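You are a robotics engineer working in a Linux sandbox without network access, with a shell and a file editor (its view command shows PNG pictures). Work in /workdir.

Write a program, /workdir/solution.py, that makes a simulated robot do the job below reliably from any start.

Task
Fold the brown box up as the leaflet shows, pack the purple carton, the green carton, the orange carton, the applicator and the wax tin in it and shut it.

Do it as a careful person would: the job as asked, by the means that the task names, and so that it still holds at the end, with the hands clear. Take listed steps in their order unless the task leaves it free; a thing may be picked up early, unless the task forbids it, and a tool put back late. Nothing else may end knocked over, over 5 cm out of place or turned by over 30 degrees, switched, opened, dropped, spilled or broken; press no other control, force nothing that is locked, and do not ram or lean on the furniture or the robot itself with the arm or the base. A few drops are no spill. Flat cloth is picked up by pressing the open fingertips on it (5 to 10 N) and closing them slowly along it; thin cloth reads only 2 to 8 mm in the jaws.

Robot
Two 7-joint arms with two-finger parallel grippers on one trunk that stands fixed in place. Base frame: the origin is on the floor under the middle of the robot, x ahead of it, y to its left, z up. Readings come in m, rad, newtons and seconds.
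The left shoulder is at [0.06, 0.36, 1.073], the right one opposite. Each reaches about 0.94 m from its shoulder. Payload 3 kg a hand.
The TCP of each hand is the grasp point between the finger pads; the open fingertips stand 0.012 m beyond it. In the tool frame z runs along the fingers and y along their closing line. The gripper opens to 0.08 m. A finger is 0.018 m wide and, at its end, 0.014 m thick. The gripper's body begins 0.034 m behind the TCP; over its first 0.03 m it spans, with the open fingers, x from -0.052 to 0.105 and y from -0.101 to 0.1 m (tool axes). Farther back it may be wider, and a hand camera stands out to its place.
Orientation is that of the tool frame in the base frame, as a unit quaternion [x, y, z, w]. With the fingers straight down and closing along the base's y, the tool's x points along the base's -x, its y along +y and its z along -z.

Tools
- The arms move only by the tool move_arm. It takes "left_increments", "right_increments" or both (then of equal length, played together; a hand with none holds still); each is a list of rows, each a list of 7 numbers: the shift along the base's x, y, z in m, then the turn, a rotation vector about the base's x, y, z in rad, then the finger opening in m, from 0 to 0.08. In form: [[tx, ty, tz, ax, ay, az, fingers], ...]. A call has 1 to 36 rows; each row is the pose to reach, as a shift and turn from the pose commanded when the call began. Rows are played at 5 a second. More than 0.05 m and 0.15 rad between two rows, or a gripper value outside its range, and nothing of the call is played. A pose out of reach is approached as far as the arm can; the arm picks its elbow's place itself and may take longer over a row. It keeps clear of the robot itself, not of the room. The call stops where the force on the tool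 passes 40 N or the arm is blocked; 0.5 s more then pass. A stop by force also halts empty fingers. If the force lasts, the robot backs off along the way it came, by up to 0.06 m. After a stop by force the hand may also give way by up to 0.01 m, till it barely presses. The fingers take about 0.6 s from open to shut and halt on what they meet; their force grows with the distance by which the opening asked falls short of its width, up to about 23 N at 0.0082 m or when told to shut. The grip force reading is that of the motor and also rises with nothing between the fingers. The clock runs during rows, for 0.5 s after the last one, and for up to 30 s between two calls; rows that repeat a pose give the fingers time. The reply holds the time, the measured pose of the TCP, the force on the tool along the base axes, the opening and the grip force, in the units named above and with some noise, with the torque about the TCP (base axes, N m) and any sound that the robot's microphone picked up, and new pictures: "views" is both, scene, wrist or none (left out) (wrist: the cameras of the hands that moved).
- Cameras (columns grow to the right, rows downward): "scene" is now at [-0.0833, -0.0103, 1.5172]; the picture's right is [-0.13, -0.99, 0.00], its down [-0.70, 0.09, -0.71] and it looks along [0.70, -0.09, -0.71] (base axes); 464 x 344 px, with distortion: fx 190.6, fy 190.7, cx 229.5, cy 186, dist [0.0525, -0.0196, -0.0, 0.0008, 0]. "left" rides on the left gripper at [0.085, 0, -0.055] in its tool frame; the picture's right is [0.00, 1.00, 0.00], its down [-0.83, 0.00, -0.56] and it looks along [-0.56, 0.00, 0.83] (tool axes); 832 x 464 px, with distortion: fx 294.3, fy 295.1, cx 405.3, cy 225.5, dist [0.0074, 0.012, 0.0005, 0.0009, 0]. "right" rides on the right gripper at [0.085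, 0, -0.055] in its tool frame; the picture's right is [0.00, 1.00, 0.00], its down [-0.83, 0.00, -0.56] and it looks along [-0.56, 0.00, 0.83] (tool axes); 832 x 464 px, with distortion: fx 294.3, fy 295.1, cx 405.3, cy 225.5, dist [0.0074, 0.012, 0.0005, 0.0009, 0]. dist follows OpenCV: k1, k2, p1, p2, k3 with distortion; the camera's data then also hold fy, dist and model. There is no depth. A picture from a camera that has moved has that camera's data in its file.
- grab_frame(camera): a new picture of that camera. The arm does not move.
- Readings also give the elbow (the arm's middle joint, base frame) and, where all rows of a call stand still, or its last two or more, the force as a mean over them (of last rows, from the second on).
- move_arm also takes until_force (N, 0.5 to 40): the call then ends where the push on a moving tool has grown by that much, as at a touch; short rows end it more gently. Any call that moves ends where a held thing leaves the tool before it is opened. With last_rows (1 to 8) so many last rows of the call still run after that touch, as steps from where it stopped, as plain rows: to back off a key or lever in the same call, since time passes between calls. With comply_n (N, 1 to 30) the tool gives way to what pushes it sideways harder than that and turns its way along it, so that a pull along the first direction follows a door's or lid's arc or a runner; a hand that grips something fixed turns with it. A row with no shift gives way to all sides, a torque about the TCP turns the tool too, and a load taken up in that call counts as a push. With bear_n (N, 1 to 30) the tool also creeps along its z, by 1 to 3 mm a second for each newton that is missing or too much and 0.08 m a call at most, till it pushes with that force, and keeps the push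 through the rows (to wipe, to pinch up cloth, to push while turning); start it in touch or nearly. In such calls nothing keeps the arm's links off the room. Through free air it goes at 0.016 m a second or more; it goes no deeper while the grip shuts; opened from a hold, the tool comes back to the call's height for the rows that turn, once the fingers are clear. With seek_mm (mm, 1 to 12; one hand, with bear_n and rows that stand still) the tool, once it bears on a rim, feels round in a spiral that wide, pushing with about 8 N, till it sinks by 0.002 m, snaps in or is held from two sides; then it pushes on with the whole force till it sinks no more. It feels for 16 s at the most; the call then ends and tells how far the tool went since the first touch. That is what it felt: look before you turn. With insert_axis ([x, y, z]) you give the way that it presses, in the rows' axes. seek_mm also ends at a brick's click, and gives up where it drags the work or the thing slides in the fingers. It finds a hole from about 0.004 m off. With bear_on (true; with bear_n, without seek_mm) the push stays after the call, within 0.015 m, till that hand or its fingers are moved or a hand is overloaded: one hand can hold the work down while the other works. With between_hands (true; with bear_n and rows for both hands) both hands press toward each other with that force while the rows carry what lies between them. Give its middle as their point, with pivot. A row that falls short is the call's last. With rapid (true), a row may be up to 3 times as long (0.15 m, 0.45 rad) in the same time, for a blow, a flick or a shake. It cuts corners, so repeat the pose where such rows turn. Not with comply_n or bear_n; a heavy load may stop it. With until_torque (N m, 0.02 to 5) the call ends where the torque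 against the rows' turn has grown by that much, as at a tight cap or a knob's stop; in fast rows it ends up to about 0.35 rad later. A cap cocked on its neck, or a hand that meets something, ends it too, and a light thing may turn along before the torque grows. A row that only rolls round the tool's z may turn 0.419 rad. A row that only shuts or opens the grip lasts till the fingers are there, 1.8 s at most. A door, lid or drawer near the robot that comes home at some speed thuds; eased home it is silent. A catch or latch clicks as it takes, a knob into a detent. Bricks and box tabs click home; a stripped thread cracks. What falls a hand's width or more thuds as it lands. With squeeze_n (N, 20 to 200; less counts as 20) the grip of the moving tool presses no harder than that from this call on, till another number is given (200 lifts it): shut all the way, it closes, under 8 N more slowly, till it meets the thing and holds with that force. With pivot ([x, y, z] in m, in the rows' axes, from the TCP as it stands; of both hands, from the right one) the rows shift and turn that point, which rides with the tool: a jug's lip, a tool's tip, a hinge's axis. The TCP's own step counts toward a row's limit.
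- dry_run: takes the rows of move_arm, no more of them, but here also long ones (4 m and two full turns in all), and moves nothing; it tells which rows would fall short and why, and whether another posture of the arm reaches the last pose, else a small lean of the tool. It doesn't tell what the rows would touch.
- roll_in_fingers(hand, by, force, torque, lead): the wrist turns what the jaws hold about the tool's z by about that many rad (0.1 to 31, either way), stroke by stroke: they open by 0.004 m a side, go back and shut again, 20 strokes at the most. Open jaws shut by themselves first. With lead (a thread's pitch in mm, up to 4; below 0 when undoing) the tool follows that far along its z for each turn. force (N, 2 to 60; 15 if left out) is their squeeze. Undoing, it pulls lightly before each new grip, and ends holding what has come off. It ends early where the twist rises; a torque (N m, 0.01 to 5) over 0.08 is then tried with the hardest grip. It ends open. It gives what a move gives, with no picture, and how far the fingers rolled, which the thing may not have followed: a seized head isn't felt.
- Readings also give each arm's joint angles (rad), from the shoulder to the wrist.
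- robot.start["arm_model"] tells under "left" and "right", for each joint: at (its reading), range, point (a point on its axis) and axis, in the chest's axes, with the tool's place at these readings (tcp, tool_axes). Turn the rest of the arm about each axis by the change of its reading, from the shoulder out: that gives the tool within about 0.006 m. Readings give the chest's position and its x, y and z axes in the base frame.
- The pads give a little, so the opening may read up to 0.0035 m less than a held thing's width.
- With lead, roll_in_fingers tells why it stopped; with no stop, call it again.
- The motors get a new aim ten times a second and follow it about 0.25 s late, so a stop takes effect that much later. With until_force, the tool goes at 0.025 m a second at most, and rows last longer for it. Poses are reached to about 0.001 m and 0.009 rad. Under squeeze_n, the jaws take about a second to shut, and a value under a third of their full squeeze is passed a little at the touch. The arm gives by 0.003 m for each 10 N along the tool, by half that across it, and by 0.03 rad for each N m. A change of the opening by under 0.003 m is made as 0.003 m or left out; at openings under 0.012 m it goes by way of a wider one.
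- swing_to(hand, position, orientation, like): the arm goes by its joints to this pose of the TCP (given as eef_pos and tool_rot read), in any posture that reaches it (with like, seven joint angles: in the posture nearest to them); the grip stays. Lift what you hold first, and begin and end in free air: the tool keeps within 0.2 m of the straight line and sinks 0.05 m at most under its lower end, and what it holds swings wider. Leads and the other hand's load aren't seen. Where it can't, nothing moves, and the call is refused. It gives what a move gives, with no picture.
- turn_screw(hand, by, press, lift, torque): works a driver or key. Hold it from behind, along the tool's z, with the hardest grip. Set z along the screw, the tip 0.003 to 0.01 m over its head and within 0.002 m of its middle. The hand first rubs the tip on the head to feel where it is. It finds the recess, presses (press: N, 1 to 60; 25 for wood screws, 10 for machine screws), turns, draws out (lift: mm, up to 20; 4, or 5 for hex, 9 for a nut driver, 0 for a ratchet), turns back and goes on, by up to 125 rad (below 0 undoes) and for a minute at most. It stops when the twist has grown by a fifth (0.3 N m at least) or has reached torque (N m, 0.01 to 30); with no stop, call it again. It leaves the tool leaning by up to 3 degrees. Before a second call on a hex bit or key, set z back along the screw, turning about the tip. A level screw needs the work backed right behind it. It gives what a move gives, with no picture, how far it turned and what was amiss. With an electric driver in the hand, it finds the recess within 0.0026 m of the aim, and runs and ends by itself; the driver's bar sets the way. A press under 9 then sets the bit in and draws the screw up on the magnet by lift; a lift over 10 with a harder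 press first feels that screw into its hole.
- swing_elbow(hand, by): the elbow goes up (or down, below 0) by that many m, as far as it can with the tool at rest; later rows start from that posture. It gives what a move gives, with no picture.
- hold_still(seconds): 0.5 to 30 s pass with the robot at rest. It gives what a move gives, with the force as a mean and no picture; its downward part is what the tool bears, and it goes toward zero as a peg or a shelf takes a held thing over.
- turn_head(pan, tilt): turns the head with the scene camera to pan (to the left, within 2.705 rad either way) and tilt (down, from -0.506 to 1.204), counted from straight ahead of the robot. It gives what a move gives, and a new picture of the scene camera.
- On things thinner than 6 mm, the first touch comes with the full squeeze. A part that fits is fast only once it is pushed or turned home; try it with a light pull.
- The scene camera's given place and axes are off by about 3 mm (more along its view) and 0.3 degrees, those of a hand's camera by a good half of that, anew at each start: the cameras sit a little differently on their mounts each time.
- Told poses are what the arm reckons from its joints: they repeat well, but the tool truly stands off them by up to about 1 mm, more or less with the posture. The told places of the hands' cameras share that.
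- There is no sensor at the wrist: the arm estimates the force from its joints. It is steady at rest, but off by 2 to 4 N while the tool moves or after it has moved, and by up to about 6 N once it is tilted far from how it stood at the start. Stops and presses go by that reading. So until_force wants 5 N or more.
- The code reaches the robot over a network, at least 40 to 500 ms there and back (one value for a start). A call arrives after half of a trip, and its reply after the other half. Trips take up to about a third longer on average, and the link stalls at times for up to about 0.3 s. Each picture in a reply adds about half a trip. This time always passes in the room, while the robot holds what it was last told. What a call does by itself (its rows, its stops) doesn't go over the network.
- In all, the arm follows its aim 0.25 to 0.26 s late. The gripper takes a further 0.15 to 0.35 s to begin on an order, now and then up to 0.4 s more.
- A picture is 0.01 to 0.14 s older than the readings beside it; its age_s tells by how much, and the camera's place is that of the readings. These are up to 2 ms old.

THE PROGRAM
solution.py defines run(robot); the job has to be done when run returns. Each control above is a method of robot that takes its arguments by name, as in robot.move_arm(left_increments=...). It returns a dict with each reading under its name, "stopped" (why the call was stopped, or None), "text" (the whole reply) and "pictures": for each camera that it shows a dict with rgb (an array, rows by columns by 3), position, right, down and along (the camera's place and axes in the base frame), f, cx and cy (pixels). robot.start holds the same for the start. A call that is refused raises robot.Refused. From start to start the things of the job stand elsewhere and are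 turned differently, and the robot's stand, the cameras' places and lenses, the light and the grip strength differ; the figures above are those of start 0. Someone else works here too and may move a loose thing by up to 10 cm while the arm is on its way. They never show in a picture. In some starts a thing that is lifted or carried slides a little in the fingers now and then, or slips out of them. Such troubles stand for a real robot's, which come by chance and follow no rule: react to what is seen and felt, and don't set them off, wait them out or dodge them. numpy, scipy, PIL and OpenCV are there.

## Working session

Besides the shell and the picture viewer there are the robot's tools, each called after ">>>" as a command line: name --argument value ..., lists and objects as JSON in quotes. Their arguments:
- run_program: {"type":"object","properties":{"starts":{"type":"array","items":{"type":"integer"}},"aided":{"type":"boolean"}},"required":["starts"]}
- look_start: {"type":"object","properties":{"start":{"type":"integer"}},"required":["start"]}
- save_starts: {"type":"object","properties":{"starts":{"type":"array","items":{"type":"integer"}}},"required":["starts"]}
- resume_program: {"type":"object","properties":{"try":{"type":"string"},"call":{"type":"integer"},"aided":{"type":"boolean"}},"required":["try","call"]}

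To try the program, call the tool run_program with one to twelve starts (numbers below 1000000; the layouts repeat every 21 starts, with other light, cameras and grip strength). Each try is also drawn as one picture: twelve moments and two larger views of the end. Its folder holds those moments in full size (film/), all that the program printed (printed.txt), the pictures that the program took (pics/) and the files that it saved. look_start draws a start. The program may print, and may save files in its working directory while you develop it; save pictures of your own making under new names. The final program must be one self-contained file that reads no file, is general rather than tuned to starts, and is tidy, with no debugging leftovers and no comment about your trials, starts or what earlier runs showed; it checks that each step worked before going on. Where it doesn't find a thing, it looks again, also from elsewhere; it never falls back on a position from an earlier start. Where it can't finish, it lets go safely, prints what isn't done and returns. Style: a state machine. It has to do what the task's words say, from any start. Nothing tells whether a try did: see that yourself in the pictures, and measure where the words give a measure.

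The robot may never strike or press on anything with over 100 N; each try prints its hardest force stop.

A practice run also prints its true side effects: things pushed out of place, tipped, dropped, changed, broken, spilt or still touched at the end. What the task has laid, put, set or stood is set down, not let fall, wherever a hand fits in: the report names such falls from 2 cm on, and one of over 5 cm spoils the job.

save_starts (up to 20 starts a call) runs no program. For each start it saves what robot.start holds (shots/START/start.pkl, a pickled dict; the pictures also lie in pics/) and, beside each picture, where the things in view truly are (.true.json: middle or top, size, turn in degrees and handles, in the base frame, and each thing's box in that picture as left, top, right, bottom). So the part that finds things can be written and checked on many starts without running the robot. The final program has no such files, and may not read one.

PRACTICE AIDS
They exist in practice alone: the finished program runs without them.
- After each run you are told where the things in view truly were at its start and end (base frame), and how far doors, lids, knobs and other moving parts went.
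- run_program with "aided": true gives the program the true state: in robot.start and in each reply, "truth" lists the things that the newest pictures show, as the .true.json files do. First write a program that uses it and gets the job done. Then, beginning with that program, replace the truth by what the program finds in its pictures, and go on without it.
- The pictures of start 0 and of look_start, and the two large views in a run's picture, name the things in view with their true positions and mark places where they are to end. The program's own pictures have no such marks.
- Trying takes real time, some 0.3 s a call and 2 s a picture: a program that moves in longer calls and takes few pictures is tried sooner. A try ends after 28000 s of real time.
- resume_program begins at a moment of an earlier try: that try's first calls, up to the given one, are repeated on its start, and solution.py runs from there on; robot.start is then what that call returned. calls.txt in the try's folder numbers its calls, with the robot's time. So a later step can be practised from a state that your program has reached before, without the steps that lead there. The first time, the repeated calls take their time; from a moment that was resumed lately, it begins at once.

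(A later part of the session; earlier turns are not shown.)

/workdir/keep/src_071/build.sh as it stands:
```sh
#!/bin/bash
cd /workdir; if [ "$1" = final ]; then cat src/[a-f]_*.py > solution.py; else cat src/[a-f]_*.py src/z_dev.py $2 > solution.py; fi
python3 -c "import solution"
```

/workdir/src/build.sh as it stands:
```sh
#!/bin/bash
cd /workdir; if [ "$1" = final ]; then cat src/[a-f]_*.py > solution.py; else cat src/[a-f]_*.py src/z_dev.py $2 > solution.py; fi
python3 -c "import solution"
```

```bash
cd /workdir; cat src/e_pack.py src/f_job.py src/z_dev.py
```

```text
# ---------------------------------------------------------------------------- packing

PLACES = {'purple carton': (-52, -31), 'green carton': (48, 38), 'orange carton': (-2, -29),
          'applicator': (50, -36), 'wax tin': (-40, 42)}
RELAY = (20, -170)      # where the left hand passes goods on to the right one
Grasp = collections.namedtuple('Grasp', 'hand tip turn opening pitch height')


def hand_outline(opening):
    """Points on the underside of a hand, from its fingertips in the tool's axes."""
    points = [(x, y, 47) for x in (-24, 0, 24) for y in np.linspace(-103, 103, 37)]
    points += [(x, y, up) for x, up in ((-52, 57), (70, 62), (89, 62), (108, 62)) for y in (-17, 17)]
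    points += [(x, s * (opening / 2 + y), up) for x in (-9, 9) for s in (-1, 1)
               for y, up in ((0, 0), (7, 0), (14, 0), (20, 24), (26, 32))]
    return np.array(points) * [0.001, 0.001, -0.001]


def height_under(points, box, goods):
    """The height of the box's walls or of the goods under the points."""
    x, y, _ = np.moveaxis((points - box.origin) @ box.turn.as_matrix() * 1000, -1, 0)
    within, around = (np.abs(x) < 98) & (np.abs(y) < 81), (np.abs(x) < 105) & (y > -95) & (y < 95)
    heights = np.where(around & ~within, TABLE + 0.055, TABLE + CARD / 1000)
    for good in goods:
        local = (points - good.foot) @ turn_about(UP, good.yaw).as_matrix() * 1000
        over = (np.abs(local[..., :2]) < np.array(good.size[:2]) / 2 + 1.5).all(-1)
        heights = np.maximum(heights, over * (good.foot[2] + good.size[2] / 1000))
    return heights


def plan_grasp(hand, good, box, others):
    """The plainest grasp across the good that is in reach and clear of the rest, or None.

    The right hand grasps from straight above, as it must in the box. The left one may lean.
    """
    if hand == RIGHT and good.foot[1] > 0.07:
        return None
    leans, round_good = hand == LEFT, good.name == TIN
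    if round_good:
        yaws = [(yaw, 0) for yaw in range(0, 360, 15)]
    else:
        skews = (0, -15, 15, -30, 30, -40, 40) if leans else (0,)
        yaws = [(good.yaw + end + skew, skew) for end in (0, 180) for skew in skews]
    options = []
    for yaw, skew in yaws:
        twist = abs(wrap(math.radians(yaw + 180) - WRIST_MIDDLE[hand]))
        options += [(pitch + 2 * abs(roll) + height + 0.6 * abs(skew) + 4 * twist, yaw, skew, pitch, roll, height)
                    for pitch in (range(0, 46, 5) if leans else [0])
                    for roll in (range(-15, 16, 3) if leans and not round_good else [0])
                    for height in (9, 12) if twist < 2.6]
    for _, yaw, skew, pitch, roll, height in sorted(options):
        turn = (Rot.from_euler('ZY', [yaw, -pitch], degrees=True) * tool_turn(-UP, [1, 0, 0])
                * Rot.from_euler('x', roll, degrees=True))
        tip = good.foot + UP * height / 1000 + turn.apply(UP * 0.004 * sind(pitch))
        opening = good.size[1] / cosd(skew) + 18 * abs(tand(skew)) + 14
        if stretch(hand, tip, turn) < REACH + 0.002:
            points = tip + turn.apply(hand_outline(opening))
            if (points[:, 2] - height_under(points, box, others)).min() > 0.002:
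                return Grasp(hand, tip, turn, min(opening, 80), pitch, tip[2] - good.foot[2])
    return None


def plan_place(good, grasp, box, packed):
    """The free spot in the box nearest to the good's own place; if none is free, one on top of others."""
    length, width, height = good.size
    turn = tool_turn(-UP, box.way(0, 1, 0))
    spots = np.array(PLACES[good.name]) + np.mgrid[-120:121:3, -90:91:3].reshape(2, -1).T
    spots = spots[(np.abs(spots) < [88 - width / 2, 78 - length / 2]).all(1)]
    feet = box.origin + box.turn.apply(np.column_stack([spots, np.zeros(len(spots))])) / 1000
    sole = np.mgrid[-0.5:0.5:5j, -0.5:0.5:9j, 0:1].reshape(3, -1).T * [width, length, 0] / 1000
    under = height_under(feet[:, None] + box.turn.apply(sole), box, packed)
    feet[:, 2] = under.max(1)
    hand = feet[:, None] + UP * grasp.height + turn.apply(hand_outline(width + 6))
    borne = (under > feet[:, 2:] - 0.003).mean(1)
    clear = (hand[..., 2] - height_under(hand, box, packed)).min(1) > 0
    cost = (np.linalg.norm(spots - PLACES[good.name], axis=1) + 300 * (feet[:, 2] > TABLE + 0.005) + 500 * (1 - borne)
            + 1000 * ~clear + 2000 * (feet[:, 2] + height / 1000 > TABLE + 0.052))
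    return feet[np.argmin(cost)], turn


class Packer:
    """Picks goods up and sets them down."""

    def __init__(self, arms, eyes):
        self.arms, self.eyes = arms, eyes

    def approach(self, good, grasp, box, others):
        """Looks at the good from close by. Gives it with the grasp for where it lies now."""
        hand = grasp.hand
        self.arms.park(OTHER[hand])
        for _ in range(3):
            self.arms.travel(hand, grasp.tip - grasp.turn.apply(UP * 0.07), grasp.turn, 80)
            seen = self.eyes.find_good(good.name, [self.eyes.view(hand)], box, good.foot)
            grasp = seen and plan_grasp(hand, seen, box, others)
            if not grasp:
                break
            if np.linalg.norm(seen.foot - good.foot) < 0.012:
                return seen, grasp
            good = seen
        raise Setback(f'the {good.name} is not where it was')

    def pick(self, good, grasp):
        arms, hand, back = self.arms, grasp.hand, -grasp.turn.apply(UP)
        arms.must(hand, *[(grasp.tip + back * 0.045, grasp.turn, grasp.opening)] * 3)
        if not arms.move(hand, (grasp.tip, grasp.turn), step=0.004, until_force=10):
            raise Setback(f'the fingers met something beside the {good.name}')
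        arms.set_jaws(hand, 0)
        if not 0.5 * good.size[1] < arms.gap(hand) < good.size[1] + 8:
            raise Setback(f'the {good.name} is not between the fingers')
        self.carry(good, hand, (grasp.tip + back * 0.03, grasp.turn), step=0.01)

    def carry(self, good, hand, *waypoints, **options):
        """Moves with the good. If it slides in the fingers, the move goes on; if it is lost, it ends."""
        for _ in range(3):
            arrived = self.arms.move(hand, *waypoints, laden=True, **options)
            if self.arms.gap(hand) < 0.4 * good.size[1]:
                raise Setback(f'the {good.name} slipped out')
            if arrived:
                return
            waypoints = waypoints[-1:]
        raise Setback(f'the {good.name} could not be carried')

    def put(self, good, grasp, foot, turn, height, room):
        """Carries the good over at this height and lowers it until it touches down."""
        arms, hand, tip = self.arms, grasp.hand, foot + UP * grasp.height
        here, here_turn = arms.aim[hand]
        height = max(height + grasp.height, here[2])
        self.carry(good, hand, (np.array([*here[:2], height]), here_turn))
        self.carry(good, hand, (np.array([*tip[:2], height]), turn), step=0.03)
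        self.note('over', good)
        arms.move(hand, (tip - UP * 0.003, turn), step=0.003, laden=True, until_force=7)
        self.note('down', good)
        if arms.gap(hand) > 0.4 * good.size[1] and arms.tip(hand)[2] > tip[2] + 0.012:
            self.carry(good, hand, (np.array([*tip[:2], height]), turn), step=0.02)
            return False
        tip = arms.tip(hand)
        arms.must(hand, *[(tip, turn, good.size[1] + room)] * 4, (tip - turn.apply(UP * 0.03), turn),
                  (tip + UP * 0.11, turn), step=0.02)
        return True

    def pack(self, good, grasp, box, others):
        """The right hand puts the good in the box, the left one where the right can take it."""
        good, grasp = self.approach(good, grasp, box, others)
        self.pick(good, grasp)
        if grasp.hand == RIGHT:
            if self.put(good, grasp, *plan_place(good, grasp, box, others), TABLE + 0.068, 6):
                return
        turn = tool_turn(box.way(0, sind(grasp.pitch), -cosd(grasp.pitch)),
                         box.way(0, -1 if grasp.hand == LEFT and grasp.pitch <= 10 else 1, 0))
        for x in (0, 55, -55):
            if self.put(good, grasp, box.point(RELAY[0] + x, RELAY[1], 0), turn, TABLE + 0.045, 12):
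                return
        raise Setback(f'no room to set the {good.name} down')

    def note(self, tag, good):
        pass


# ---------------------------------------------------------------------------- the job

class State(enum.Enum):
    SURVEY = 'find the blank'
    SIDES = 'fold the sides up'
    EARS = 'fold the ears in'
    INNER = 'raise the inner wall'
    FRONT = 'raise the front wall'
    LOCK = 'lock the front wall with its tabs'
    FLAP = "fold the lid's flap"
    WINGS = "fold the lid's wings"
    BACK = 'raise the back wall'
    PACK = 'pack the goods'
    SHUT = 'shut the lid'
    DONE = 'done'


class Job:
    """The state machine. Each state's method makes at most one move and gives the next state.

    After each move the box is looked at, and the state judges the outcome from what is seen.
    """

    VISITS = {State.SURVEY: 4, State.SIDES: 36, State.EARS: 14, State.INNER: 24, State.FRONT: 10, State.LOCK: 7,
              State.FLAP: 24, State.WINGS: 30, State.BACK: 14, State.PACK: 36, State.SHUT: 8}

    def __init__(self, robot):
        self.arms = Arms(robot)
        self.hands = Hands(self.arms)
        self.eyes = Eyes(self.arms)
        self.packer = Packer(self.arms, self.eyes)
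        self.state = State.SURVEY
        self.box = None
        self.due = None         # the look that the last move calls for
        self.pressed = False    # whether the lid has been pressed home since it was last swung

    def run(self):
        visits, trouble = collections.Counter(), ''
        while self.state is not State.DONE and visits[self.state] < self.VISITS[self.state]:
            visits[self.state] += 1
            try:
                if trouble:
                    trouble = ''
                    self.hands.retreat()
                if self.due:
                    self.box, self.due = self.eyes.look(self.box, *self.due), None
                self.state = getattr(self, self.state.name.lower())()
            except Setback as setback:
                trouble = f' ({setback})'
                self.hands.note(f'lost SETBACK {setback}')
        for step in (self.hands.retreat, lambda: self.arms.park(LEFT), lambda: self.arms.park(RIGHT)):
            with contextlib.suppress(Setback):
                step()
        if self.state is not State.DONE:
            left = list(State)[list(State).index(self.state):-1]
            print(f'Could not {self.state.value}{trouble}. Not done: ' + '; '.join(state.value for state in left) + '.')

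    def expect(self, focus, *moved):
        """Notes which panels the coming move will fold, and the Y at which to look afterwards."""
        self.due = focus, moved

    def fold_of(self, name):
        return self.box.folds[name]

    # ---- keeping the box where the hands can work on it

    def workplace(self, front, rear):
        """The place by the table's edge with that many mm free towards the tray and the towel."""
        room = self.eyes.room
        x = room.edge + (0.11 if room.edge < 0.545 else 0.10)
        tray, towel = (p[np.abs(p[:, 0] - x) < 0.11, 1] for p in (room.tray, room.towel))
        y = max(-0.19, towel.max(initial=-1) + rear / 1000)
        return Box(x, min(y, tray.min(initial=1) - front / 1000), math.pi, self.box.folds)

    def bring_to(self, goal, focus, inward=25, sideways=20, askew=6):
        """Carries the box to the goal if it has strayed too far. Tells whether it did."""
        off = goal.local(self.box.origin)
        if abs(off[0]) < inward and abs(off[1]) < sideways and abs(math.degrees(wrap(self.box.yaw - goal.yaw))) < askew:
            return False
        self.expect(focus)
        self.hands.carry(self.box, goal)
        self.box = goal
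        return True

    def bend_on(self, name, focus, most, stand=60, overfold=None):
        """The next stroke on a panel, chosen by how far it stands up."""
        crease = Crease(self.box, name)
        overhang = crease.point(crease.width, 0)[0] < self.eyes.room.edge - 0.02
        self.expect(focus, name)
        if crease.fold < 3.8 and not overhang:
            self.hands.pry(crease)
        elif crease.fold < stand:
            self.hands.bend(crease, most, overhang)
        else:
            self.hands.overfold(crease, overfold)

    def fold_held(self, move, name, most):
        """One hand holds the sheet down while the other makes the move."""
        hold = HOLDS[name]
        worker = OTHER[hold.hand]
        self.expect(0, name)
        self.arms.park(worker)
        self.hands.press_sheet(self.box, hold)
        move(worker, self.box, name, most)
        self.arms.park(worker)
        self.hands.stop_pressing(hold.hand)

    # ---- the states

    def survey(self):
        self.box = self.eyes.survey()
        self.expect(0)
        return State.SIDES

    def sides(self):
        if self.fold_of('near side') > 52 and self.bring_to(self.workplace(230, 385), 0):
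            return State.SIDES
        for side in SIDES:
            if self.fold_of(side) < 19:
                self.bend_on(side, 0, 66)
            elif self.fold_of(side) < 79:
                self.fold_held(self.hands.push_side, side, 147)
            else:
                continue
            return State.SIDES
        return State.EARS

    def ears(self):
        for ear in BACK_EARS + FRONT_EARS:
            least, most = (40, 105) if ear in BACK_EARS else (72, 138)
            if self.fold_of(ear) < least:
                if not self.bring_to(self.workplace(230, 385), 0, 12, 12, 4):
                    self.fold_held(self.hands.sweep_ear, ear, most)
                return State.EARS
        return State.INNER

    def inner(self):
        if Crease(self.box, 'ridge').fold >= 50:
            return State.FRONT
        if not self.bring_to(self.workplace(230, 385), -70):
            self.bend_on('ridge', -70, 130)
        return State.INNER

    def front(self):
        if self.fold_of('front') > 20:
            return State.LOCK
        if not self.bring_to(self.workplace(200, 385), -70, 12, 12, 4):
            self.expect(-70, 'front', 'ridge')
            self.hands.press_back_ears(self.box)
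            self.hands.pull_front(self.box)
            self.hands.stop_pressing(RIGHT)
        return State.FRONT

    def lock(self):
        if self.hands.clicked and self.fold_of('front') > 80:
            self.expect(150)
            self.box.folds.update(ridge=90.0, inner=90.0)
            if self.hands.press_ridge(self.box) < 57.5:
                return State.FLAP
            self.hands.clicked = False
            return State.LOCK
        self.expect(-70, 'front', 'ridge', 'inner', *BACK_EARS)
        self.hands.roll_front(self.box)
        self.box.folds.update(dict.fromkeys(['front', 'ridge', 'inner', *SIDES, *FRONT_EARS], 90.0))
        return State.LOCK

    def flap(self):
        if self.fold_of('flap') >= 91:
            return State.WINGS
        if not self.bring_to(self.workplace(130, 425), 220):
            self.bend_on('flap', 220, 140, overfold=178)
        return State.FLAP

    def wings(self):
        for wing in WINGS:
            if self.fold_of(wing) < 40:
                if not self.bring_to(self.workplace(130, 400), 220):
                    self.bend_on(wing, 220, 95)
                return State.WINGS
        return State.BACK

    def back(self):
        slope = self.fold_of('back') + self.fold_of('lid')
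        if slope > 24:
            self.expect(-50)
            return State.PACK
        if self.bring_to(self.workplace(215, 350), 150, 12, 12, 4):
            return State.BACK
        lacking = [ear for ear in BACK_EARS if self.fold_of(ear) < 76]
        self.expect(100, *lacking or ['back', 'lid'])
        self.arms.park(RIGHT)
        self.hands.grip_near_side(self.box, -30, 18)
        for ear in lacking:
            self.hands.tuck_ear(self.box, ear)
        if not lacking and slope < 9:
            self.hands.lift_lid(self.box)
        elif not lacking:
            self.hands.raise_back(self.box)
        self.hands.release_near_side()
        return State.BACK

    def pack(self):
        self.expect(-50)
        goods = self.eyes.find_goods(self.box)
        loose = [good for good in goods if not self.box.holds(good.foot)]
        if not loose:
            self.expect(100)
            return State.SHUT
        loose.sort(key=lambda good: np.linalg.norm(good.foot - self.box.point(*RELAY, 0)))
        for hand in (RIGHT, LEFT):
            for good in loose:
                others = [other for other in goods if other is not good]
                grasp = plan_grasp(hand, good, self.box, others)
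                if grasp:
                    self.packer.pack(good, grasp, self.box, others)
                    return State.PACK
        raise Setback(f'the {loose[0].name} is out of reach')

    def shut(self):
        gape = 180 - self.fold_of('back') - self.fold_of('lid')
        if gape < 8 and self.pressed:
            return State.DONE
        self.expect(0, 'back', 'lid')
        if gape < 30:
            self.pressed = 52.5 < self.hands.press_lid(self.box) < 58.5
        else:
            self.hands.shut_lid(self.box)
            self.box.folds.update(dict.fromkeys(['back', 'lid', 'flap', *WINGS, *BACK_EARS], 90.0))
        return State.SHUT


def run(robot):
    Job(robot).run()


# ============================================================================ DEV SHIM
import json, traceback, time
np.set_printoptions(precision=3, suppress=True, linewidth=160)
TRUE_NAME = {'near side': 'right side', 'far side': 'left side', 'near front ear': 'right front ear', 'near back ear': 'right back ear',
             'far front ear': 'left front ear', 'far back ear': 'left back ear', 'front': 'front wall', 'ridge': 'wall top', 'inner': 'inner wall',
             'back': 'back wall', 'lid': 'lid', 'flap': 'lid flap', 'near wing': 'right lid wing', 'far wing': 'left lid wing'}
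SHORT = dict(zip(TRUE_NAME, 'RS LS RFE RBE LFE LBE FW WT IW BW LID FL RW LW'.split()))
class Dev:
    things = {}; fresh = {}; pics = []; folds = dict.fromkeys(HINGED, 0.0); shown = dict(folds); t = 0; job = None; room = None
def log(*a):
    with open('log.txt', 'a') as f: print(f'{Dev.t:5.0f}', *a, file=f)
def take(rep):
    Dev.t = rep.get('time_s', Dev.t)
    for t in rep.get('truth', []) or []:
        old = Dev.things.get(t['name'])
        if old and t['name'] in list(GOODS) + ['blue goods tray'] and np.linalg.norm(np.subtract(old['centre'], t['centre'])) > 0.003:
            log('   moved', t['name'], old['centre'], '->', t['centre'], t['yaw'], t['tilt'])
        Dev.things[t['name']] = Dev.fresh[t['name']] = t
    for n, tn in TRUE_NAME.items():
        if 'brown box ' + tn in Dev.things: Dev.folds[n] = Dev.things['brown box ' + tn]['now']
def true_box():
    if 'brown box' not in Dev.things: return None
    b = Dev.things['brown box']; box = Box(*b['centre'][:2], math.radians(b['yaw']), Dev.folds)
    P, Q = [[0, 0]], [b['centre'][:2]]
    F = panel_frames(Dev.folds)
    for n, tn in TRUE_NAME.items():
        t = Dev.fresh.get('brown box ' + tn)
        if t and n in MIDDLE:
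            R, s = F[n]; P.append((R[0] @ [*MIDDLE[n], 1.5] + s[0])[:2] / 1000); Q.append(t['centre'][:2])
    if len(P) > 3 and 'brown box' in Dev.fresh and Dev.folds['lid'] < 20:
        P, Q = np.array(P), np.array(Q); p, q = P - P.mean(0), Q - Q.mean(0)
        yaw = math.atan2((p[:, 0] * q[:, 1] - p[:, 1] * q[:, 0]).sum(), (p * q).sum())
        o = Q.mean(0) - Rot.from_euler('z', yaw).as_matrix()[:2, :2] @ P.mean(0)
        box = Box(*o, yaw, Dev.folds)
    return box
MIDDLE = {'near side': (128, 0), 'far side': (-128, 0), 'front': (0, -118), 'back': (0, 118), 'lid': (0, 230.75), 'ridge': (0, -148), 'flap': (0, 339.5)}
def describe(box):
    ch = ' '.join(f'{SHORT[n]}={v:.0f}' for n, v in box.folds.items() if abs(v - Dev.shown[n]) > 1.5)
    Dev.shown.update({n: v for n, v in box.folds.items() if abs(v - Dev.shown[n]) > 1.5})
    return f'({box.origin[0]:.3f},{box.origin[1]:.3f},{math.degrees(wrap(box.yaw - math.pi)):+.1f}) {ch}'
def record(kind, **more):
    with open('looks.jsonl', 'a') as f:
        f.write(json.dumps({'kind': kind, 't': Dev.t, 'pics': Dev.pics, 'things': Dev.fresh, 'folds': Dev.folds, **more}) + '\n')
    Dev.pics = []
def dump(box): return box and [*map(float, box.origin[:2]), float(box.yaw), dict(box.folds)]
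class Spy:
    def __init__(self, robot): self.r = robot; self.start = robot.start; self.Refused = robot.Refused; self.calls = 0
    def __getattr__(self, name):
        def call(**kw):
            rep = getattr(self.r, name)(**kw); self.calls += 1
            if name != 'grab_frame' and not Dev.pics: Dev.fresh = {}
            take(rep)
            if name == 'grab_frame': Dev.pics.append([kw['camera'], [float(v) for v in rep['pictures'][kw['camera']]['position']]])
            if rep['stopped'] and 'as was asked' not in rep['stopped']: log('   STOP', rep['stopped'][:75])
            for l in rep['text'].split('\n'):
                if any(w in l.lower() for w in ('sound', 'click', 'heard', 'thud')): log('   SOUND', l[:120])
            return rep
        return call
_arrived = Arms.arrived
def arrived(self, hand):
    ok = _arrived(self, hand)
    if not ok:
        (tip, turn), (aim, aim_turn) = self.pose(hand), self.aim[hand]
        log('   short', hand, aim, f'by {np.linalg.norm(tip - aim):.3f} {(turn * aim_turn.inv()).magnitude():.2f} stretch {stretch(hand, aim, aim_turn):.3f} F', self.force(hand).round(), [f.name for f in traceback.extract_stack()[-7:-2]][:4], self.reply[hand + '_joint angles'])
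    return ok
Arms.arrived = arrived
def traced(name):
    f = getattr(Hands, name)
    def g(self, *a, **k):
        log(name, *[x for x in a if isinstance(x, (str, int, float))], *[f'fold {x.fold:.0f} w {x.width}' for x in a if isinstance(x, Crease)], f'call {self.arms.robot.calls}')
        r = f(self, *a, **k)
        if r is not None: log('   ->', r)
        return r
    setattr(Hands, name, g)
for _n in 'pry bend overfold push_side carry sweep_ear tuck_ear pull_front roll_front press_ridge lift_lid raise_back shut_lid press_lid'.split(): traced(_n)
_step_off = Hands.step_off
def step_off(self, crease):
    A = self.arms; f = A.force(RIGHT); roll = self.roll_of(crease); g = A.gap(RIGHT)
    log(f'   end roll {roll:.1f} inset {-(crease.local(A.tip(RIGHT))[0] - (g / 2 + 9) * cosd(roll)):.1f} gap {g:.1f} grip {A.grip(RIGHT):.0f} F {f @ crease.outward:.0f},{f[2]:.0f}')
    _step_off(self, crease)
Hands.step_off = step_off
_level = Hands.level
def level(self, crease, gap, table, force):
    ok = _level(self, crease, gap, table, force)
    log(f'   level table {table:.2f} roll {self.roll_of(crease):.2f} high {self.height_of(crease, gap / 2) - table:.2f} F {self.arms.force(RIGHT)[2]:.0f} e {(crease.point(crease.width, 0)[0] - Dev.job.eyes.room.edge) * 1000:.0f}')
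    return ok
Hands.level = level
def note(self, tag):
    if tag.startswith('lost'): return log('  ', tag[:150])
    if not Dev.things: return log('  ', tag, self.arms.force(RIGHT).round(), self.arms.force(LEFT).round())
    take(self.arms.robot.r.grab_frame(camera='scene'))
    log('  ', tag, describe(true_box()), Dev.things['brown box']['tilt'], self.arms.force(RIGHT).round(), self.arms.force(LEFT).round())
Hands.note = note
def errors(box, names):
    t = true_box()
    if t is None: return ''
    e, y = t.local(box.origin), math.degrees(wrap(box.yaw - t.yaw))
    out = f' E({e[0]:.1f},{e[1]:.1f},{y:.1f})' if np.abs(e).max() > 1.6 or abs(y) > 0.5 else ''
    return out + ''.join(f' E:{SHORT[n]}{box.folds[n] - t.folds[n]:+.0f}' for n in HINGED if abs(box.folds[n] - t.folds[n]) > (2.5 if n in names else 6)
                         and not (t.folds['front'] > 80 and n in FRONT_EARS + ['ridge', 'inner']))
_track = BoxFit.track
def track(self, moved):
    prior = dump(self.box); ok = _track(self, moved)
    record('box', prior=prior, moved=list(moved), true=dump(true_box()), est=dump(self.box), ok=bool(ok), mount=list(Dev.job.eyes.mount[RIGHT]))
    log('   box' if ok else '   NOBOX', describe(true_box() or self.box) + errors(self.box, moved), f'q{self.quality(PANELS):.2f}')
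    return ok
BoxFit.track = track
_survey = Eyes.survey
def survey(self):
    box = _survey(self); room = self.room
    record('survey', true=dump(true_box()), est=dump(box), mount=list(self.mount[RIGHT]))
    log(f'room edge {room.edge:.3f} tray {room.tray.min(0)} {room.tray.max(0)} towel {room.towel[:, 1].max(initial=-1):.3f} mount {(self.mount[RIGHT] * 1000).round(1)}', describe(box) + errors(box, []))
    return box
Eyes.survey = survey
def good_text(g):
    if g is None: return 'None'
    t = Dev.fresh.get(g.name); out = f'{g.name[:3]}({g.foot[0]:.3f},{g.foot[1]:.3f},{wrap(g.yaw, 180):.0f})' + ('S' if g.size != GOODS[g.name] else '')
    if t:
        e = (g.foot - t['centre'])[:2] * 1000; y = 0 if g.name == TIN else wrap(g.yaw - t['yaw'], 180)
        if np.abs(e).max() > 2.5 or abs(y) > 4 or t['tilt'] > 4: out += f"E({e[0]:.0f},{e[1]:.0f},{y:.0f},t{t['tilt']})"
    return out
_find_goods = Eyes.find_goods
def find_goods(self, box):
    try: goods = _find_goods(self, box)
    finally: record('goods')
    log('   goods', *[good_text(g) for g in goods if 'E(' in good_text(g)], 'in:', *[f'{g.name[:3]}{box.local(g.foot)[:2].round()}' for g in goods if box.holds(g.foot)][-5:] if sum(box.holds(g.foot) for g in goods) > 4 else [sum(box.holds(g.foot) for g in goods)])
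    return goods
Eyes.find_goods = find_goods
_find_good = Eyes.find_good
def find_good(self, name, views, box, near=None):
    g = _find_good(self, name, views, box, near)
    if near is not None: record('good', name=name); log('   hover', good_text(g))
    return g
Eyes.find_good = find_good
_pick = Packer.pick
def pick(self, good, grasp):
    log('pick', good.name, grasp.hand, f'pitch {grasp.pitch} open {grasp.opening:.0f} call {self.arms.robot.calls}'); Dev.hand = grasp.hand
    _pick(self, good, grasp)
Packer.pick = pick
def pnote(self, tag, good):
    A, h = self.arms, Dev.hand; out = f'gap {A.gap(h):.1f} z {(A.tip(h)[2] - TABLE) * 1000:.0f} F {A.force(h)[2]:.0f}'
    if Dev.things:
        take(A.robot.r.grab_frame(camera=h)); t = Dev.things[good.name]; tip, turn = A.pose(h)
        out += f" in hand {(turn.inv().apply(np.array(t['centre']) - tip) * 1000).round()} tilt {t['tilt']}"
    log('  ', tag, out)
Packer.note = pnote
def run(robot):
    take(robot.start); job = Dev.job = Job(Spy(robot))
    try: job.run(); print('END', job.state, Dev.t); log('END', job.state)
    except Exception as e:
        log(traceback.format_exc()[-900:]); print('FAILED', repr(e)[:200])
def restore(job, run, t):
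    """the state of the job as it was before time t in an earlier run"""
    import sys; sys.path.insert(0, '/workdir/dev'); import data
    L = data.looks(run); last = [l for l in L if l['t'] <= t and l['kind'] == 'box'][-1]; first = [l for l in L if l['kind'] == 'survey'][-1]
    job.eyes.mount[RIGHT] = np.array(last['mount']); job.box = Box(*last['est']); Dev.folds.update(last['folds']); Dev.things.update(last['things'])
    job.eyes.room = measure_room([View(data.picture(f)) for f in first['files'][:-5] + first['files'][-2:]])
    job.hands.clicked = job.box.folds['front'] > 80
```

```bash
cd /workdir; cat src/c_eyes.py
```

```text
# ---------------------------------------------------------------------------- pictures

STEP, LINE = 0, 1       # the kinds of mark: a step in colour, a dark line
DIRECTIONS = 12
COLOURS = {             # range of hue and least depth of colour
    'wax tin': (-15, 13, 0.4), 'applicator': (13, 48, 0.19), 'purple carton': (45, 92, 0.25),
    'tray': (100, 160, 0.3), 'towel': (160, 205, 0.3), 'green carton': (190, 250, 0.25),
    'orange carton': (-60, -15, 0.48), 'wood': (-100, -54, 0.14),
}


def bell(across, width, along, length=5):
    weights = np.exp(-0.5 * (across / width) ** 2 - 0.5 * (along / length) ** 2).astype(np.float32)
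    return weights / weights.sum()


class View:
    """A picture with the pose of its camera. The mount is the camera's error: m and rad, in its own axes."""

    FOCUS = 0.27    # the mount's error turns the camera about the point this far ahead
    WOOD = (0.13, -0.29)    # the logarithms of the wood's red and blue over its green, in white light
    FINGER = np.array([(0.34, 0.24), (0.64, 0.24), (1.3, 0.9), (0.55, 0.9), (0.34, 0.56)])

    def __init__(self, picture, mount=np.zeros(6)):
        self.told = np.array(picture['position'], float), np.array([picture[k] for k in ('right', 'down', 'along')], float)
        self.lens = np.array([[picture['f'], 0, picture['cx']], [0, picture['fy'], picture['cy']], [0, 0, 1]])
        self.rgb, inside = (cv2.undistort(image, self.lens, np.array(picture['dist'], float))
                            for image in (picture['rgb'], np.full(picture['rgb'].shape[:2], 255, np.uint8)))
        for side in (-1, 1):
            finger = self.FINGER * [side, 1] * self.lens.diagonal()[:2] + self.lens[:2, 2]
            cv2.fillPoly(inside, [finger.astype(np.int32)], 0)
        self.free = cv2.erode(inside, np.ones((9, 9)), borderValue=0) > 250
        self.remount(mount)

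    def remount(self, mount):
        position, axes = self.told
        self.axes = Rot.from_rotvec(mount[3:]).as_matrix() @ axes
        self.position = position + mount[:3] @ axes + self.FOCUS * (axes[2] - self.axes[2])

    def project(self, points):
        seen = (points - self.position) @ (self.lens @ self.axes).T
        return seen[..., :2] / np.maximum(seen[..., 2:], 1e-3)

    def from_above(self, image, xs, ys):
        """An image of this view redrawn on the table top: rows along x, columns along y."""
        pixels = self.project(np.stack(np.broadcast_arrays(xs[:, None], ys[None, :], TABLE), -1)).astype(np.float32)
        return cv2.remap(image.astype(np.uint8), pixels[..., 0], pixels[..., 1], cv2.INTER_NEAREST) > 0

    def spot(self, pixel, z):
        """The point at this height that a pixel shows."""
        ray = np.linalg.solve(self.lens @ self.axes, [*pixel, 1])
        return self.position + ray * (z - self.position[2]) / min(ray[2], -1e-3)

    def brown(self):
        """The pixels that show wood or card."""
        hue, saturation, value = cv2.split(cv2.cvtColor(cv2.blur(self.rgb, (5, 5)), cv2.COLOR_RGB2HSV))
        warm = self.free & (hue > 5) & (hue < 34) & (saturation > 25) & (value > 50)
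        return warm & (saturation > 0.55 * np.percentile(saturation[warm], 85)) if warm.sum() > 5000 else self.free

    def colours(self):
        """The hue and the depth of each pixel's colour. The wood tells the colour of the light."""
        rgb = cv2.GaussianBlur(self.rgb, (3, 3), 0)
        log, clipped = np.log(rgb + np.float32(8)), rgb[..., 0] > 250
        log[clipped & (rgb[..., 1] < 220), 0] += 0.12
        chroma = log[..., [0, 2]] - log[..., [1]]
        wood = self.brown & ~clipped if (self.brown & ~clipped).sum() > 3000 else self.brown
        red, blue = cv2.split(chroma - np.median(chroma[wood], 0) + np.float32(self.WOOD))
        return np.degrees(np.arctan2(blue, red)), np.hypot(red, blue)

    def painted(self, name):
        """The pixels that have the colour of this thing."""
        (hue, depth), (least, most, palest) = self.colours, COLOURS[name]
        return ((hue - least) % 360 < most - least) & (depth > palest) & self.free

    def marks(self):
        """How much each pixel looks like a mark, by kind and direction: sharp maps and spread ones."""
        log = np.log(self.rgb.astype(np.float32) + 12)
        sharp, spread = np.zeros((2, 2, DIRECTIONS, *self.free.shape), np.float32)
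        x, y = np.meshgrid(np.arange(-12, 13), np.arange(-12, 13))
        for k in range(DIRECTIONS):
            c, s = cosd(180 * k / DIRECTIONS), sind(180 * k / DIRECTIONS)
            along, across = x * c + y * s, y * c - x * s
            steps = cv2.filter2D(log, -1, across * (bell(across, 0.8, along) / 0.64 - bell(across, 2.2, along) / 6.9))
            usual = steps[::3, ::3][self.brown[::3, ::3]]
            size = np.linalg.norm(usual, axis=1)
            noise = np.linalg.cholesky(np.cov(usual[size <= np.percentile(size, 90)].T) + np.eye(3) * 0.0004 ** 2)
            step = (cv2.transform(steps, np.linalg.inv(noise)) ** 2).sum(2) / 9
            darker = cv2.filter2D(log[..., 1], -1, bell(across, 4, along) - bell(across, 1.6, along))
            for kind, strength in ((STEP, step), (LINE, (np.maximum(darker, 0) / 0.012) ** 2)):
                mark = np.log1p(np.minimum(strength, 30))
                sharp[kind, k] = (mark - cv2.filter2D(mark, -1, bell(across, 4.5, along, 2))) * self.free
                wide = cv2.dilate(sharp[kind, k], np.ones((5, 5)))
                spread[kind, k] = (wide - cv2.blur(wide, (25, 25))) * self.free
        return sharp, spread

    def match(self, points, tangents, kinds, spread=False):
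        """How well marks at these places in the room fit the picture."""
        if not points.size:
            return np.atleast_2d(points[..., 0])
        pixels = self.project(points)
        run = self.project(points + 0.002 * tangents) - pixels
        direction = np.rint(np.arctan2(run[..., 1], run[..., 0]) * DIRECTIONS / math.pi) % DIRECTIONS
        height, width = self.free.shape
        rows = np.clip(pixels[..., 1], 0, height - 1) + (kinds * DIRECTIONS + direction) * height
        maps = self.marks[spread].reshape(-1, width)
        return cv2.remap(maps, *(np.atleast_2d(a).astype(np.float32) for a in (pixels[..., 0], rows)), cv2.INTER_LINEAR)

    def shows(self, points):
        column, row = np.moveaxis(np.clip(self.project(points), 0, np.array(self.free.shape[::-1]) - 1).astype(int), -1, 0)
        return self.free[row, column]


# ---------------------------------------------------------------------------- the box in the pictures

Marks = collections.namedtuple('Marks', 'points tangents kinds shown')
SLOTS = {               # dark lines: the slots for the tabs, and the gaps round the lid once it is shut
    'base': [((38, -85.3), (75, -85.3)), ((-38, -85.3), (-75, -85.3))],
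    'lid': [((99.7, 150), (99.7, 315)), ((-99.7, 150), (-99.7, 315)), ((-95, 319.3), (95, 319.3))],
}


def pieces(start, end):
    """The middles and directions of short pieces of a line in the flat blank."""
    run = np.subtract(end, start)
    count = max(1, round(np.linalg.norm(run) / 13))
    shares = (np.arange(count) + 0.5) / count
    return [(*(start + share * run), *unit(run)) for share in shares if np.linalg.norm(run) > 6]


def blank_lines():
    """For each panel, the pieces of its cut edges, of its crease and of its slots."""
    lines = {}
    for name, panel in PANELS.items():
        children = [child.outline for child in PANELS.values() if child.parent == name]
        cuts = []
        for start, end in zip(panel.outline, panel.outline[1:]):
            for piece in pieces(start, end):
                inside = (cv2.pointPolygonTest(np.float32(child), piece[:2], True) for child in children)
                if name != 'base' and max(inside, default=-9) < -1:
                    cuts.append(piece)
        crease = pieces(panel.outline[-1], panel.outline[0]) if panel.parent else []
        slots = [piece for start, end in SLOTS.get(name, []) for piece in pieces(start, end)]
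        lines[name] = [np.array(found).reshape(-1, 4) for found in (cuts, crease, slots)]
    return lines


LINES = blank_lines()


def hidden(points, eye, frames):
    """Which of the points lie behind a panel, seen from the eye."""
    behind = np.zeros(points.shape[:2], bool)
    for name, (turn, shift) in frames.items():
        source, target = ((p - shift[:, None]) @ turn - [0, 0, CARD / 2] for p in (eye, points))
        share = target[..., 2:] / (target[..., 2:] - source[..., 2:] + 1e-9)
        hit = (target + share * (source - target))[..., :2]
        corners = cv2.convexHull(np.float32(PANELS[name].outline))[:, 0]
        inward = (np.roll(corners, -1, 0) - corners) @ [[0, 1], [-1, 0]]
        within = (hit @ inward.T > (corners * inward).sum(1)).all(-1)
        behind |= within & (share[..., 0] > 0) & (share[..., 0] < 1) & (np.abs(target[..., 2]) > 2.2)
    return behind


def box_marks(folds, names, eye):
    """The marks that these panels leave in a picture taken from the eye, all in the box's axes."""
    frames, parts = panel_frames(folds), []
    count = max(np.size(fold) for fold in folds.values())

    def add(lines, height, kind, shown, inward=0.0):
        flat = np.column_stack([lines[:, :2], np.full(len(lines), height)]) - inward
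        points = np.broadcast_to(flat @ np.swapaxes(turn, 1, 2) + shift[:, None], (count, len(lines), 3))
        tangents = np.broadcast_to(lines[:, 2:] @ np.swapaxes(turn, 1, 2)[:, :2], points.shape)
        parts.append((points, tangents, np.full(points.shape[:2], kind), np.broadcast_to(shown, points.shape[:2])))

    for name in names:
        (turn, shift), (cuts, crease, slots), panel = frames[name], LINES[name], PANELS[name]
        source = (eye - shift[:, None]) @ turn
        inner_face = source[..., 2] > CARD / 2
        middle = np.mean(panel.outline, 0)
        normals = cuts[:, [3, 2]] * [1, -1]
        normals *= np.sign(((cuts[:, :2] - middle) * normals).sum(1, keepdims=True))
        sight = source - np.column_stack([cuts[:, :2], np.zeros(len(cuts))])
        cut_face = (sight[..., :2] * normals).sum(-1) > 0.3 * np.linalg.norm(sight, axis=-1)
        add(cuts, CARD, STEP, inner_face | cut_face)
        add(cuts, 0, STEP, ~inner_face | cut_face)
        add(slots, CARD / 2, LINE, inner_face if name == 'base' else turn[:, 2, 2:] < -0.99)
        if panel.parent:
            fold = np.reshape(folds[name], (-1, 1))
            corner = np.tan(np.radians(np.minimum(fold, 100) / 2))[..., None] * CARD / 2 * [*panel.outward, 0]
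            add(crease, CARD, LINE, inner_face, -corner)
            add(crease, CARD, STEP, inner_face & (fold > 25), -corner)
            add(crease, 0, STEP, ~inner_face & (fold > 25), corner / 2)
    points, tangents, kinds, shown = (np.concatenate(part, 1) for part in zip(*parts))
    return Marks(points, tangents, kinds, shown & ~hidden(points, eye, frames))


def family(*names):
    """These panels and all that hang on them."""
    found = list(names)
    for name in HINGED:
        if PANELS[name].parent in found and name not in found:
            found.append(name)
    return found


def climb(score, start, spans, rounds=4):
    """Raises the score by scanning one coordinate after the other, over ever shorter spans."""
    best = np.array(start, float)
    for shrink in 0.55 ** np.arange(rounds):
        for step in np.diag(spans) * shrink / 5:
            best = max((best + k * step for k in (0, -1, 1, -2, 2, -3, 3, -4, 4, -5, 5)), key=score)
    return best


class BoxFit:
    """Lays the box over some views until its edges and creases lie on those in the pictures."""

    FAIR = 0.45     # the least quality of a fit that is believed

    def __init__(self, views, box):
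        self.views, self.box = views, Box(*box.origin[:2], box.yaw, box.folds)

    def pose(self):
        return np.array([*self.box.origin[:2], self.box.yaw])

    def shown_marks(self, names, every=1):
        found = [box_marks(self.box.folds, names, self.box.local(view.position)) for view in self.views]
        return [[part[marks.shown][::every] for part in marks[:3]] for marks in found]

    def matches(self, marks, poses, spread=False):
        """For each pose (x, y, yaw) of the box, the match of each mark."""
        poses = np.atleast_2d(poses)
        turns = Rot.from_euler('z', -poses[:, 2:]).as_matrix()
        origins = np.column_stack([poses[:, :2], np.full(len(poses), TABLE)])[:, None]
        return np.hstack([view.match(points @ turns / 1000 + origins, tangents @ turns, kinds, spread)
                          for view, (points, tangents, kinds) in zip(self.views, marks)])

    def search(self, names, reach, swing):
        """Tries all poses within reach (m) and swing of the present one."""
        shifts = np.arange(-reach, reach + 0.001, 0.004)
        grid = np.stack(np.meshgrid(shifts, shifts, [0.0]), -1).reshape(-1, 3) + self.pose()
        marks, peaks = self.shown_marks(names, 3), []
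        for turn in np.radians(np.arange(-swing, swing + 0.1, 1.5)):
            scores = self.matches(marks, grid + [0, 0, turn], True).sum(1)
            peaks += [(scores[k], *(grid[k] + [0, 0, turn])) for k in np.argsort(scores)[-2:]]
        marks = self.shown_marks(names)

        def score(pose):
            return self.matches(marks, pose).sum()

        best = max((climb(score, peak[1:], [0.004, 0.004, 0.018]) for peak in sorted(peaks)[-5:]), key=score)
        self.box = Box(*best, self.box.folds)

    def polish(self):
        marks = self.shown_marks(PANELS)
        best = climb(lambda pose: self.matches(marks, pose).sum(), self.pose(), [0.001, 0.001, 0.005], 3)
        self.box = Box(*best, self.box.folds)

    def calibrate(self, mount):
        """Fits the camera's mount together with the pose, and gives the mount."""
        marks = self.shown_marks(PANELS)

        def score(values):
            for view in self.views:
                view.remount(values[3:])
            return self.matches(marks, values[:3]).sum() - ((values[3:] / 0.003) ** 2).sum()

        best = np.concatenate([self.pose(), mount])
        for _ in range(2):
            best = climb(score, best, [0.004, 0.004, 0.012] + [0.005] * 3 + [0.006] * 3, 5)
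        score(best)
        self.box = Box(*best[:3], self.box.folds)
        return best[3:]

    def scan(self, names, stiffness):
        """Tries all folds of one panel or two. Each degree away from the present fold costs the stiffness."""
        step = 1 if len(names) == 1 else 3
        grids = np.meshgrid(*(self.box.folds[name] + np.arange(-135, 135, step) for name in names))
        possible = np.all([(grid > -9) & (grid < 125) for grid in grids], 0)
        tried = {name: grid[possible] for name, grid in zip(names, grids)}
        scores = -stiffness * sum(np.minimum(np.abs(folds - self.box.folds[name]), 30) for name, folds in tried.items())
        turn = self.box.turn.as_matrix().T
        for view in self.views:
            marks = box_marks({**self.box.folds, **tried}, family(*names), self.box.local(view.position))
            match = view.match(marks.points @ turn / 1000 + self.box.origin, marks.tangents @ turn, marks.kinds)
            scores = scores + (match * marks.shown).sum(1)
        self.box.folds.update({name: float(folds[np.argmax(scores)]) for name, folds in tried.items()})

    def track(self, moved):
        """Finds the box near where it was, with these panels folded anyhow. Tells whether it did."""
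        still = [name for name in PANELS if name not in family(*moved)]
        chains = [[PANELS[name].parent, name] for name in moved if PANELS[name].parent in moved]
        before = self.box
        for names, reach, swing in ((still, 0.048, 12), (PANELS, 0.048, 12), (still, 0.16, 42)):
            self.box = before
            self.search(names, reach, swing)
            if self.quality(names) > self.FAIR:
                for group in chains + [[name] for name in moved]:
                    self.scan(group, 0.03)
                self.polish()
                for name in HINGED:
                    self.scan([name], 0.1 if name in moved else 1.5)
                self.polish()
                if min(self.quality(PANELS), self.quality(family(*moved) or PANELS)) > self.FAIR:
                    return True
        return False

    def quality(self, names):
        """The mean match of the marks that these panels should leave in the pictures."""
        marks = self.shown_marks(names)
        seen = sum(view.shows(self.box.origin + self.box.turn.apply(points) / 1000).sum()
                   for view, (points, _, _) in zip(self.views, marks) if len(points))
        return self.matches(marks, self.pose()).sum() / (seen + 10)


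# ---------------------------------------------------------------------------- the goods in the pictures

GOODS = {'purple carton': (75, 28, 26), 'green carton': (70, 40, 18), 'orange carton': (80, 26, 20),
         'applicator': (70, 32, 22), 'wax tin': (45, 45, 20)}
TIN = 'wax tin'
Good = collections.namedtuple('Good', 'name foot yaw size')     # the foot is the middle of its underside


def good_corners(name, size):
    """The corners of a good from its foot, mm. Of the tin only the red lid counts."""
    if name == TIN:
        return np.array([(cosd(a) / 2, sind(a) / 2, z) for a in range(0, 360, 15) for z in (0.65, 1)]) * size
    return np.array([(x, y, z) for x in (-0.5, 0.5) for y in (-0.5, 0.5) for z in (0, 1)]) * size


class GoodFit:
    """Lays a good over some views until its outline holds most of its colour and of its label."""

    def __init__(self, views, name):
        self.views, self.name = views, name
        self.own = [view.painted(name) for view in views]
        self.weights = []
        for view, own in zip(views, self.own):
            other = functools.reduce(np.logical_or, map(view.painted, GOODS))
            green = cv2.blur(view.rgb[..., 1], (5, 5))
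            label = (view.colours[1] < 0.17) & (green > 0.7 * np.median(green[view.brown]))
            cases = [own, ~view.free, label, view.painted('tray'), view.painted('wood'), other]
            weights = [1, 0, 0.7 if 'carton' in name else 0.1, -1, -0.2 if 'orange' in name else -1, -0.4]
            self.weights.append(np.select(cases, weights, 0.2).astype(np.float32))

    def blotches(self):
        """Where patches of the good's colour lie."""
        found = []
        for view, own in zip(self.views, self.own):
            _, _, stats, middles = cv2.connectedComponentsWithStats(cv2.erode(own.astype(np.uint8), np.ones((2, 2))))
            for k in 1 + np.argsort(-stats[1:, cv2.CC_STAT_AREA])[:4]:
                spot = view.spot(middles[k], TABLE + 0.02)
                if stats[k, cv2.CC_STAT_AREA] > 25 and all(np.linalg.norm(spot - other) > 0.03 for other in found):
                    found.append(spot)
        return found

    def cover(self, corners):
        """For each view, the weights within the outline, its pixels in sight and its area."""
        found = np.zeros((len(self.views), 3))
        for k, (view, weights) in enumerate(zip(self.views, self.weights)):
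            pixels = np.clip(view.project(corners), -999, 1999)
            (left, top), (right, bottom) = np.maximum([pixels.min(0), pixels.max(0) + 2], 0).astype(int)
            patch = weights[top:bottom, left:right]
            if patch.size:
                hull = cv2.convexHull(np.int32((pixels - [left, top]) * 16))
                inside = patch[cv2.fillConvexPoly(np.zeros(patch.shape, np.uint8), hull, 1, shift=4) > 0]
                found[k] = inside.sum(), np.count_nonzero(inside), cv2.contourArea(hull) / 256
        return found

    def find(self, possible, floor_at):
        """The good that fits best at a possible place, upright or on its side, or None."""
        spots = list(filter(possible, self.blotches()))
        length, width, height = GOODS[self.name]
        tin, tries = self.name == TIN, []
        for size, trust in [((length, width, height), 1.0)] + [((length, height, width), 0.87)] * (width - height > 3 and not tin):
            corners = good_corners(self.name, size) / 1000
            for spot in spots:

                def cover(pose, corners=corners, z=floor_at(spot)):
                    c, s = cosd(pose[2]), sind(pose[2])
                    return self.cover(corners @ [[c, s, 0], [-s, c, 0], [0, 0, 1]] + [*pose[:2], z])

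                def score(pose, cover=cover, trust=trust):
                    return cover(pose)[:, 0].sum() * trust

                for yaw in (0,) if tin else (0, 45, 90, 135):
                    pose = climb(score, [*spot[:2], yaw], [0.025, 0.025, 30], 1)
                    tries.append((score(pose), pose, size, score, cover))
        best, most = None, 0
        for _, pose, size, score, cover in sorted(tries, key=lambda found: -found[0])[:4]:
            pose = climb(score, pose, [0.012, 0.012, 16], 5)
            weight, seen, area = cover(pose).T
            if score(pose) > most and possible(pose):
                whole = ((weight > 0.4 * seen) & (seen > 0.97 * area) & (area > 250)).any()
                best, most = Good(self.name, np.array([*pose[:2], floor_at(pose)]), pose[2], size) if whole else None, score(pose)
        return best


# ---------------------------------------------------------------------------- looking

Room = collections.namedtuple('Room', 'edge tray towel')


def largest_patch(mask):
    mask = cv2.morphologyEx(mask.astype(np.uint8), cv2.MORPH_OPEN, np.ones((3, 3)))
    count, labels, stats, _ = cv2.connectedComponentsWithStats(mask)
    return labels == 1 + np.argmax(stats[1:, cv2.CC_STAT_AREA]) if count > 1 else mask > 0


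def measure_room(views):
    """The table's near edge and the points that the tray and the towel cover."""
    xs, ys = np.arange(0.44, 1.0, 0.002), np.arange(-0.95, 0.45, 0.002)
    grid = np.stack(np.meshgrid(xs, ys, indexing='ij'), -1)
    tray = towel = np.zeros(grid.shape[:2], bool)
    edges = []
    for view in views:
        tray = tray | largest_patch(view.from_above(view.painted('tray'), xs, ys) & (ys > -0.25))
        towel = towel | largest_patch(view.from_above(view.painted('towel'), xs, ys) & (ys < -0.35))
        wood = view.from_above(view.brown, xs, ys).astype(np.uint8)
        first = cv2.morphologyEx(wood, cv2.MORPH_OPEN, np.ones((7, 7))).argmax(0)
        in_sight = view.from_above(view.free, xs, ys)[first - 3, np.arange(len(ys))]
        edges += list(xs[first[(first > 2) & in_sight & (xs[first] < view.position[0])]])
    if len(edges) < 50 or tray.sum() < 2000:
        raise Setback("the table's edge or the tray is not in sight")
    counts = np.convolve(np.histogram(edges, xs - 0.001)[0], np.ones(3), 'same')
    return Room(xs[np.argmax(counts)], grid[tray], grid[towel])


class Eyes:
    """Takes the wrist cameras where they see best and finds the box and the goods."""

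    AHEAD = np.array([1.0, 0, 0])

    def __init__(self, arms):
        self.arms = arms
        self.mount = {LEFT: np.zeros(6), RIGHT: np.zeros(6)}
        self.room = None
        self.views = []     # the latest views of the box

    def view(self, hand):
        return View(self.arms.picture(hand), self.mount[hand])

    def view_from(self, hand, position, heading, slant=22):
        """Takes the hand's camera to a position, slanted from the vertical towards the heading."""
        turn = tool_turn(heading * sind(slant - 34) - UP * cosd(slant - 34), -heading)
        tip = position + turn.apply([-0.085, 0, 0.055 + TIP])
        while stretch(hand, tip, turn) > REACH - 0.015:
            tip += unit((SHOULDER[hand] - tip) * [1, 1, 0]) * 0.005
        self.arms.travel(hand, tip, turn, 80, height=tip[2])
        return self.view(hand)

    def view_box(self, box, x, y, heading):
        position = box.point(x, y, 0)
        position[2] = max(TABLE + 0.25, box.top() + 0.14)
        return self.view_from(RIGHT, position, box.way(*heading, 0))

    def survey(self):
        """Finds the flat blank, fits the right camera's mount to it and measures the room."""
        wide = []
        for y in (-0.25, -0.05, -0.45):
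            wide.append(self.view_from(RIGHT, np.array([0.6, y, TABLE + 0.33]), self.AHEAD, 14))
            fit = BoxFit(wide, Box(0.7, -0.2, math.pi))
            fit.search(PANELS, 0.22, 42)
            if fit.quality(PANELS) > fit.FAIR:
                break
        else:
            raise Setback('the blank is not in sight')
        close = [self.view_box(fit.box, *place) for place in ((80, 60, (-1, 0)), (0, 60, (0, -1)), (-80, 60, (1, 0)))]
        close.append(self.view_from(RIGHT, np.array([0.6, fit.box.origin[1] - 0.33, TABLE + 0.3]), self.AHEAD, 14))
        fit = BoxFit(close, fit.box)
        fit.search(PANELS, 0.012, 3)
        self.mount[RIGHT] = fit.calibrate(np.zeros(6))
        if fit.quality(PANELS) < 0.7:
            self.mount[RIGHT] = np.zeros(6)
            raise Setback('the blank does not lie still')
        self.arms.park(RIGHT)
        left = self.view_from(LEFT, np.array([0.6, 0.1, TABLE + 0.33]), self.AHEAD, 16)
        self.room = measure_room([*wide, close[-1], left])
        return fit.box

    def look(self, box, focus, moved):
        """The box as it stands now. The views centre on the focus, a Y of the box."""
        self.arms.park(LEFT)
        for places in (((-70, 80, (0, -1)), (80, -40, (-1, 0))), ((60, 130, (0, -1)), (-80, 0, (1, 0)))):
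            self.views = [self.view_box(box, x, focus + y, heading) for x, y, heading in places]
            fit = BoxFit(self.views, box)
            if fit.track(moved):
                return fit.box
        raise Setback('the box is not found')

    def find_good(self, name, views, box, near=None):
        tray = cv2.convexHull(np.float32(self.room.tray))

        def floor_at(spot):
            if cv2.pointPolygonTest(tray, (float(spot[0]), float(spot[1])), False) > 0:
                return TABLE + 0.004
            return TABLE + CARD / 1000 * box.holds([*spot[:2], TABLE])

        def possible(spot):
            return (self.room.edge < spot[0] < 1.0 and -0.6 < spot[1] < 0.36
                    and (near is None or np.linalg.norm(spot[:2] - near[:2]) < 0.07))

        return GoodFit(views, name).find(possible, floor_at)

    def find_goods(self, box):
        """All the goods, in the latest views of the box or else in new ones of the tray."""
        goods = {name: self.find_good(name, self.views, box) for name in GOODS}
        x, y = self.room.tray.mean(0)
        for position in ((x - 0.1, y), (x - 0.2, y - 0.15), (x - 0.15, y + 0.12), None):
            missing = [name for name, good in goods.items() if good is None]
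            if not missing:
                return list(goods.values())
            if position is None:
                raise Setback(f'the {missing[0]} is not in sight')
            self.arms.park(RIGHT)
            view = self.view_from(LEFT, np.array([*position, TABLE + 0.28]), self.AHEAD, 22)
            goods.update({name: self.find_good(name, [view], box) for name in missing})
```

```bash
cd /workdir; ls runs | sed 's/.*_start//' | sort -n | uniq -c; src/build.sh dev; wc -l solution.py
```

```text
     63 0
      1 1
      8 5
      1 8
      4 12
1970 solution.py
```

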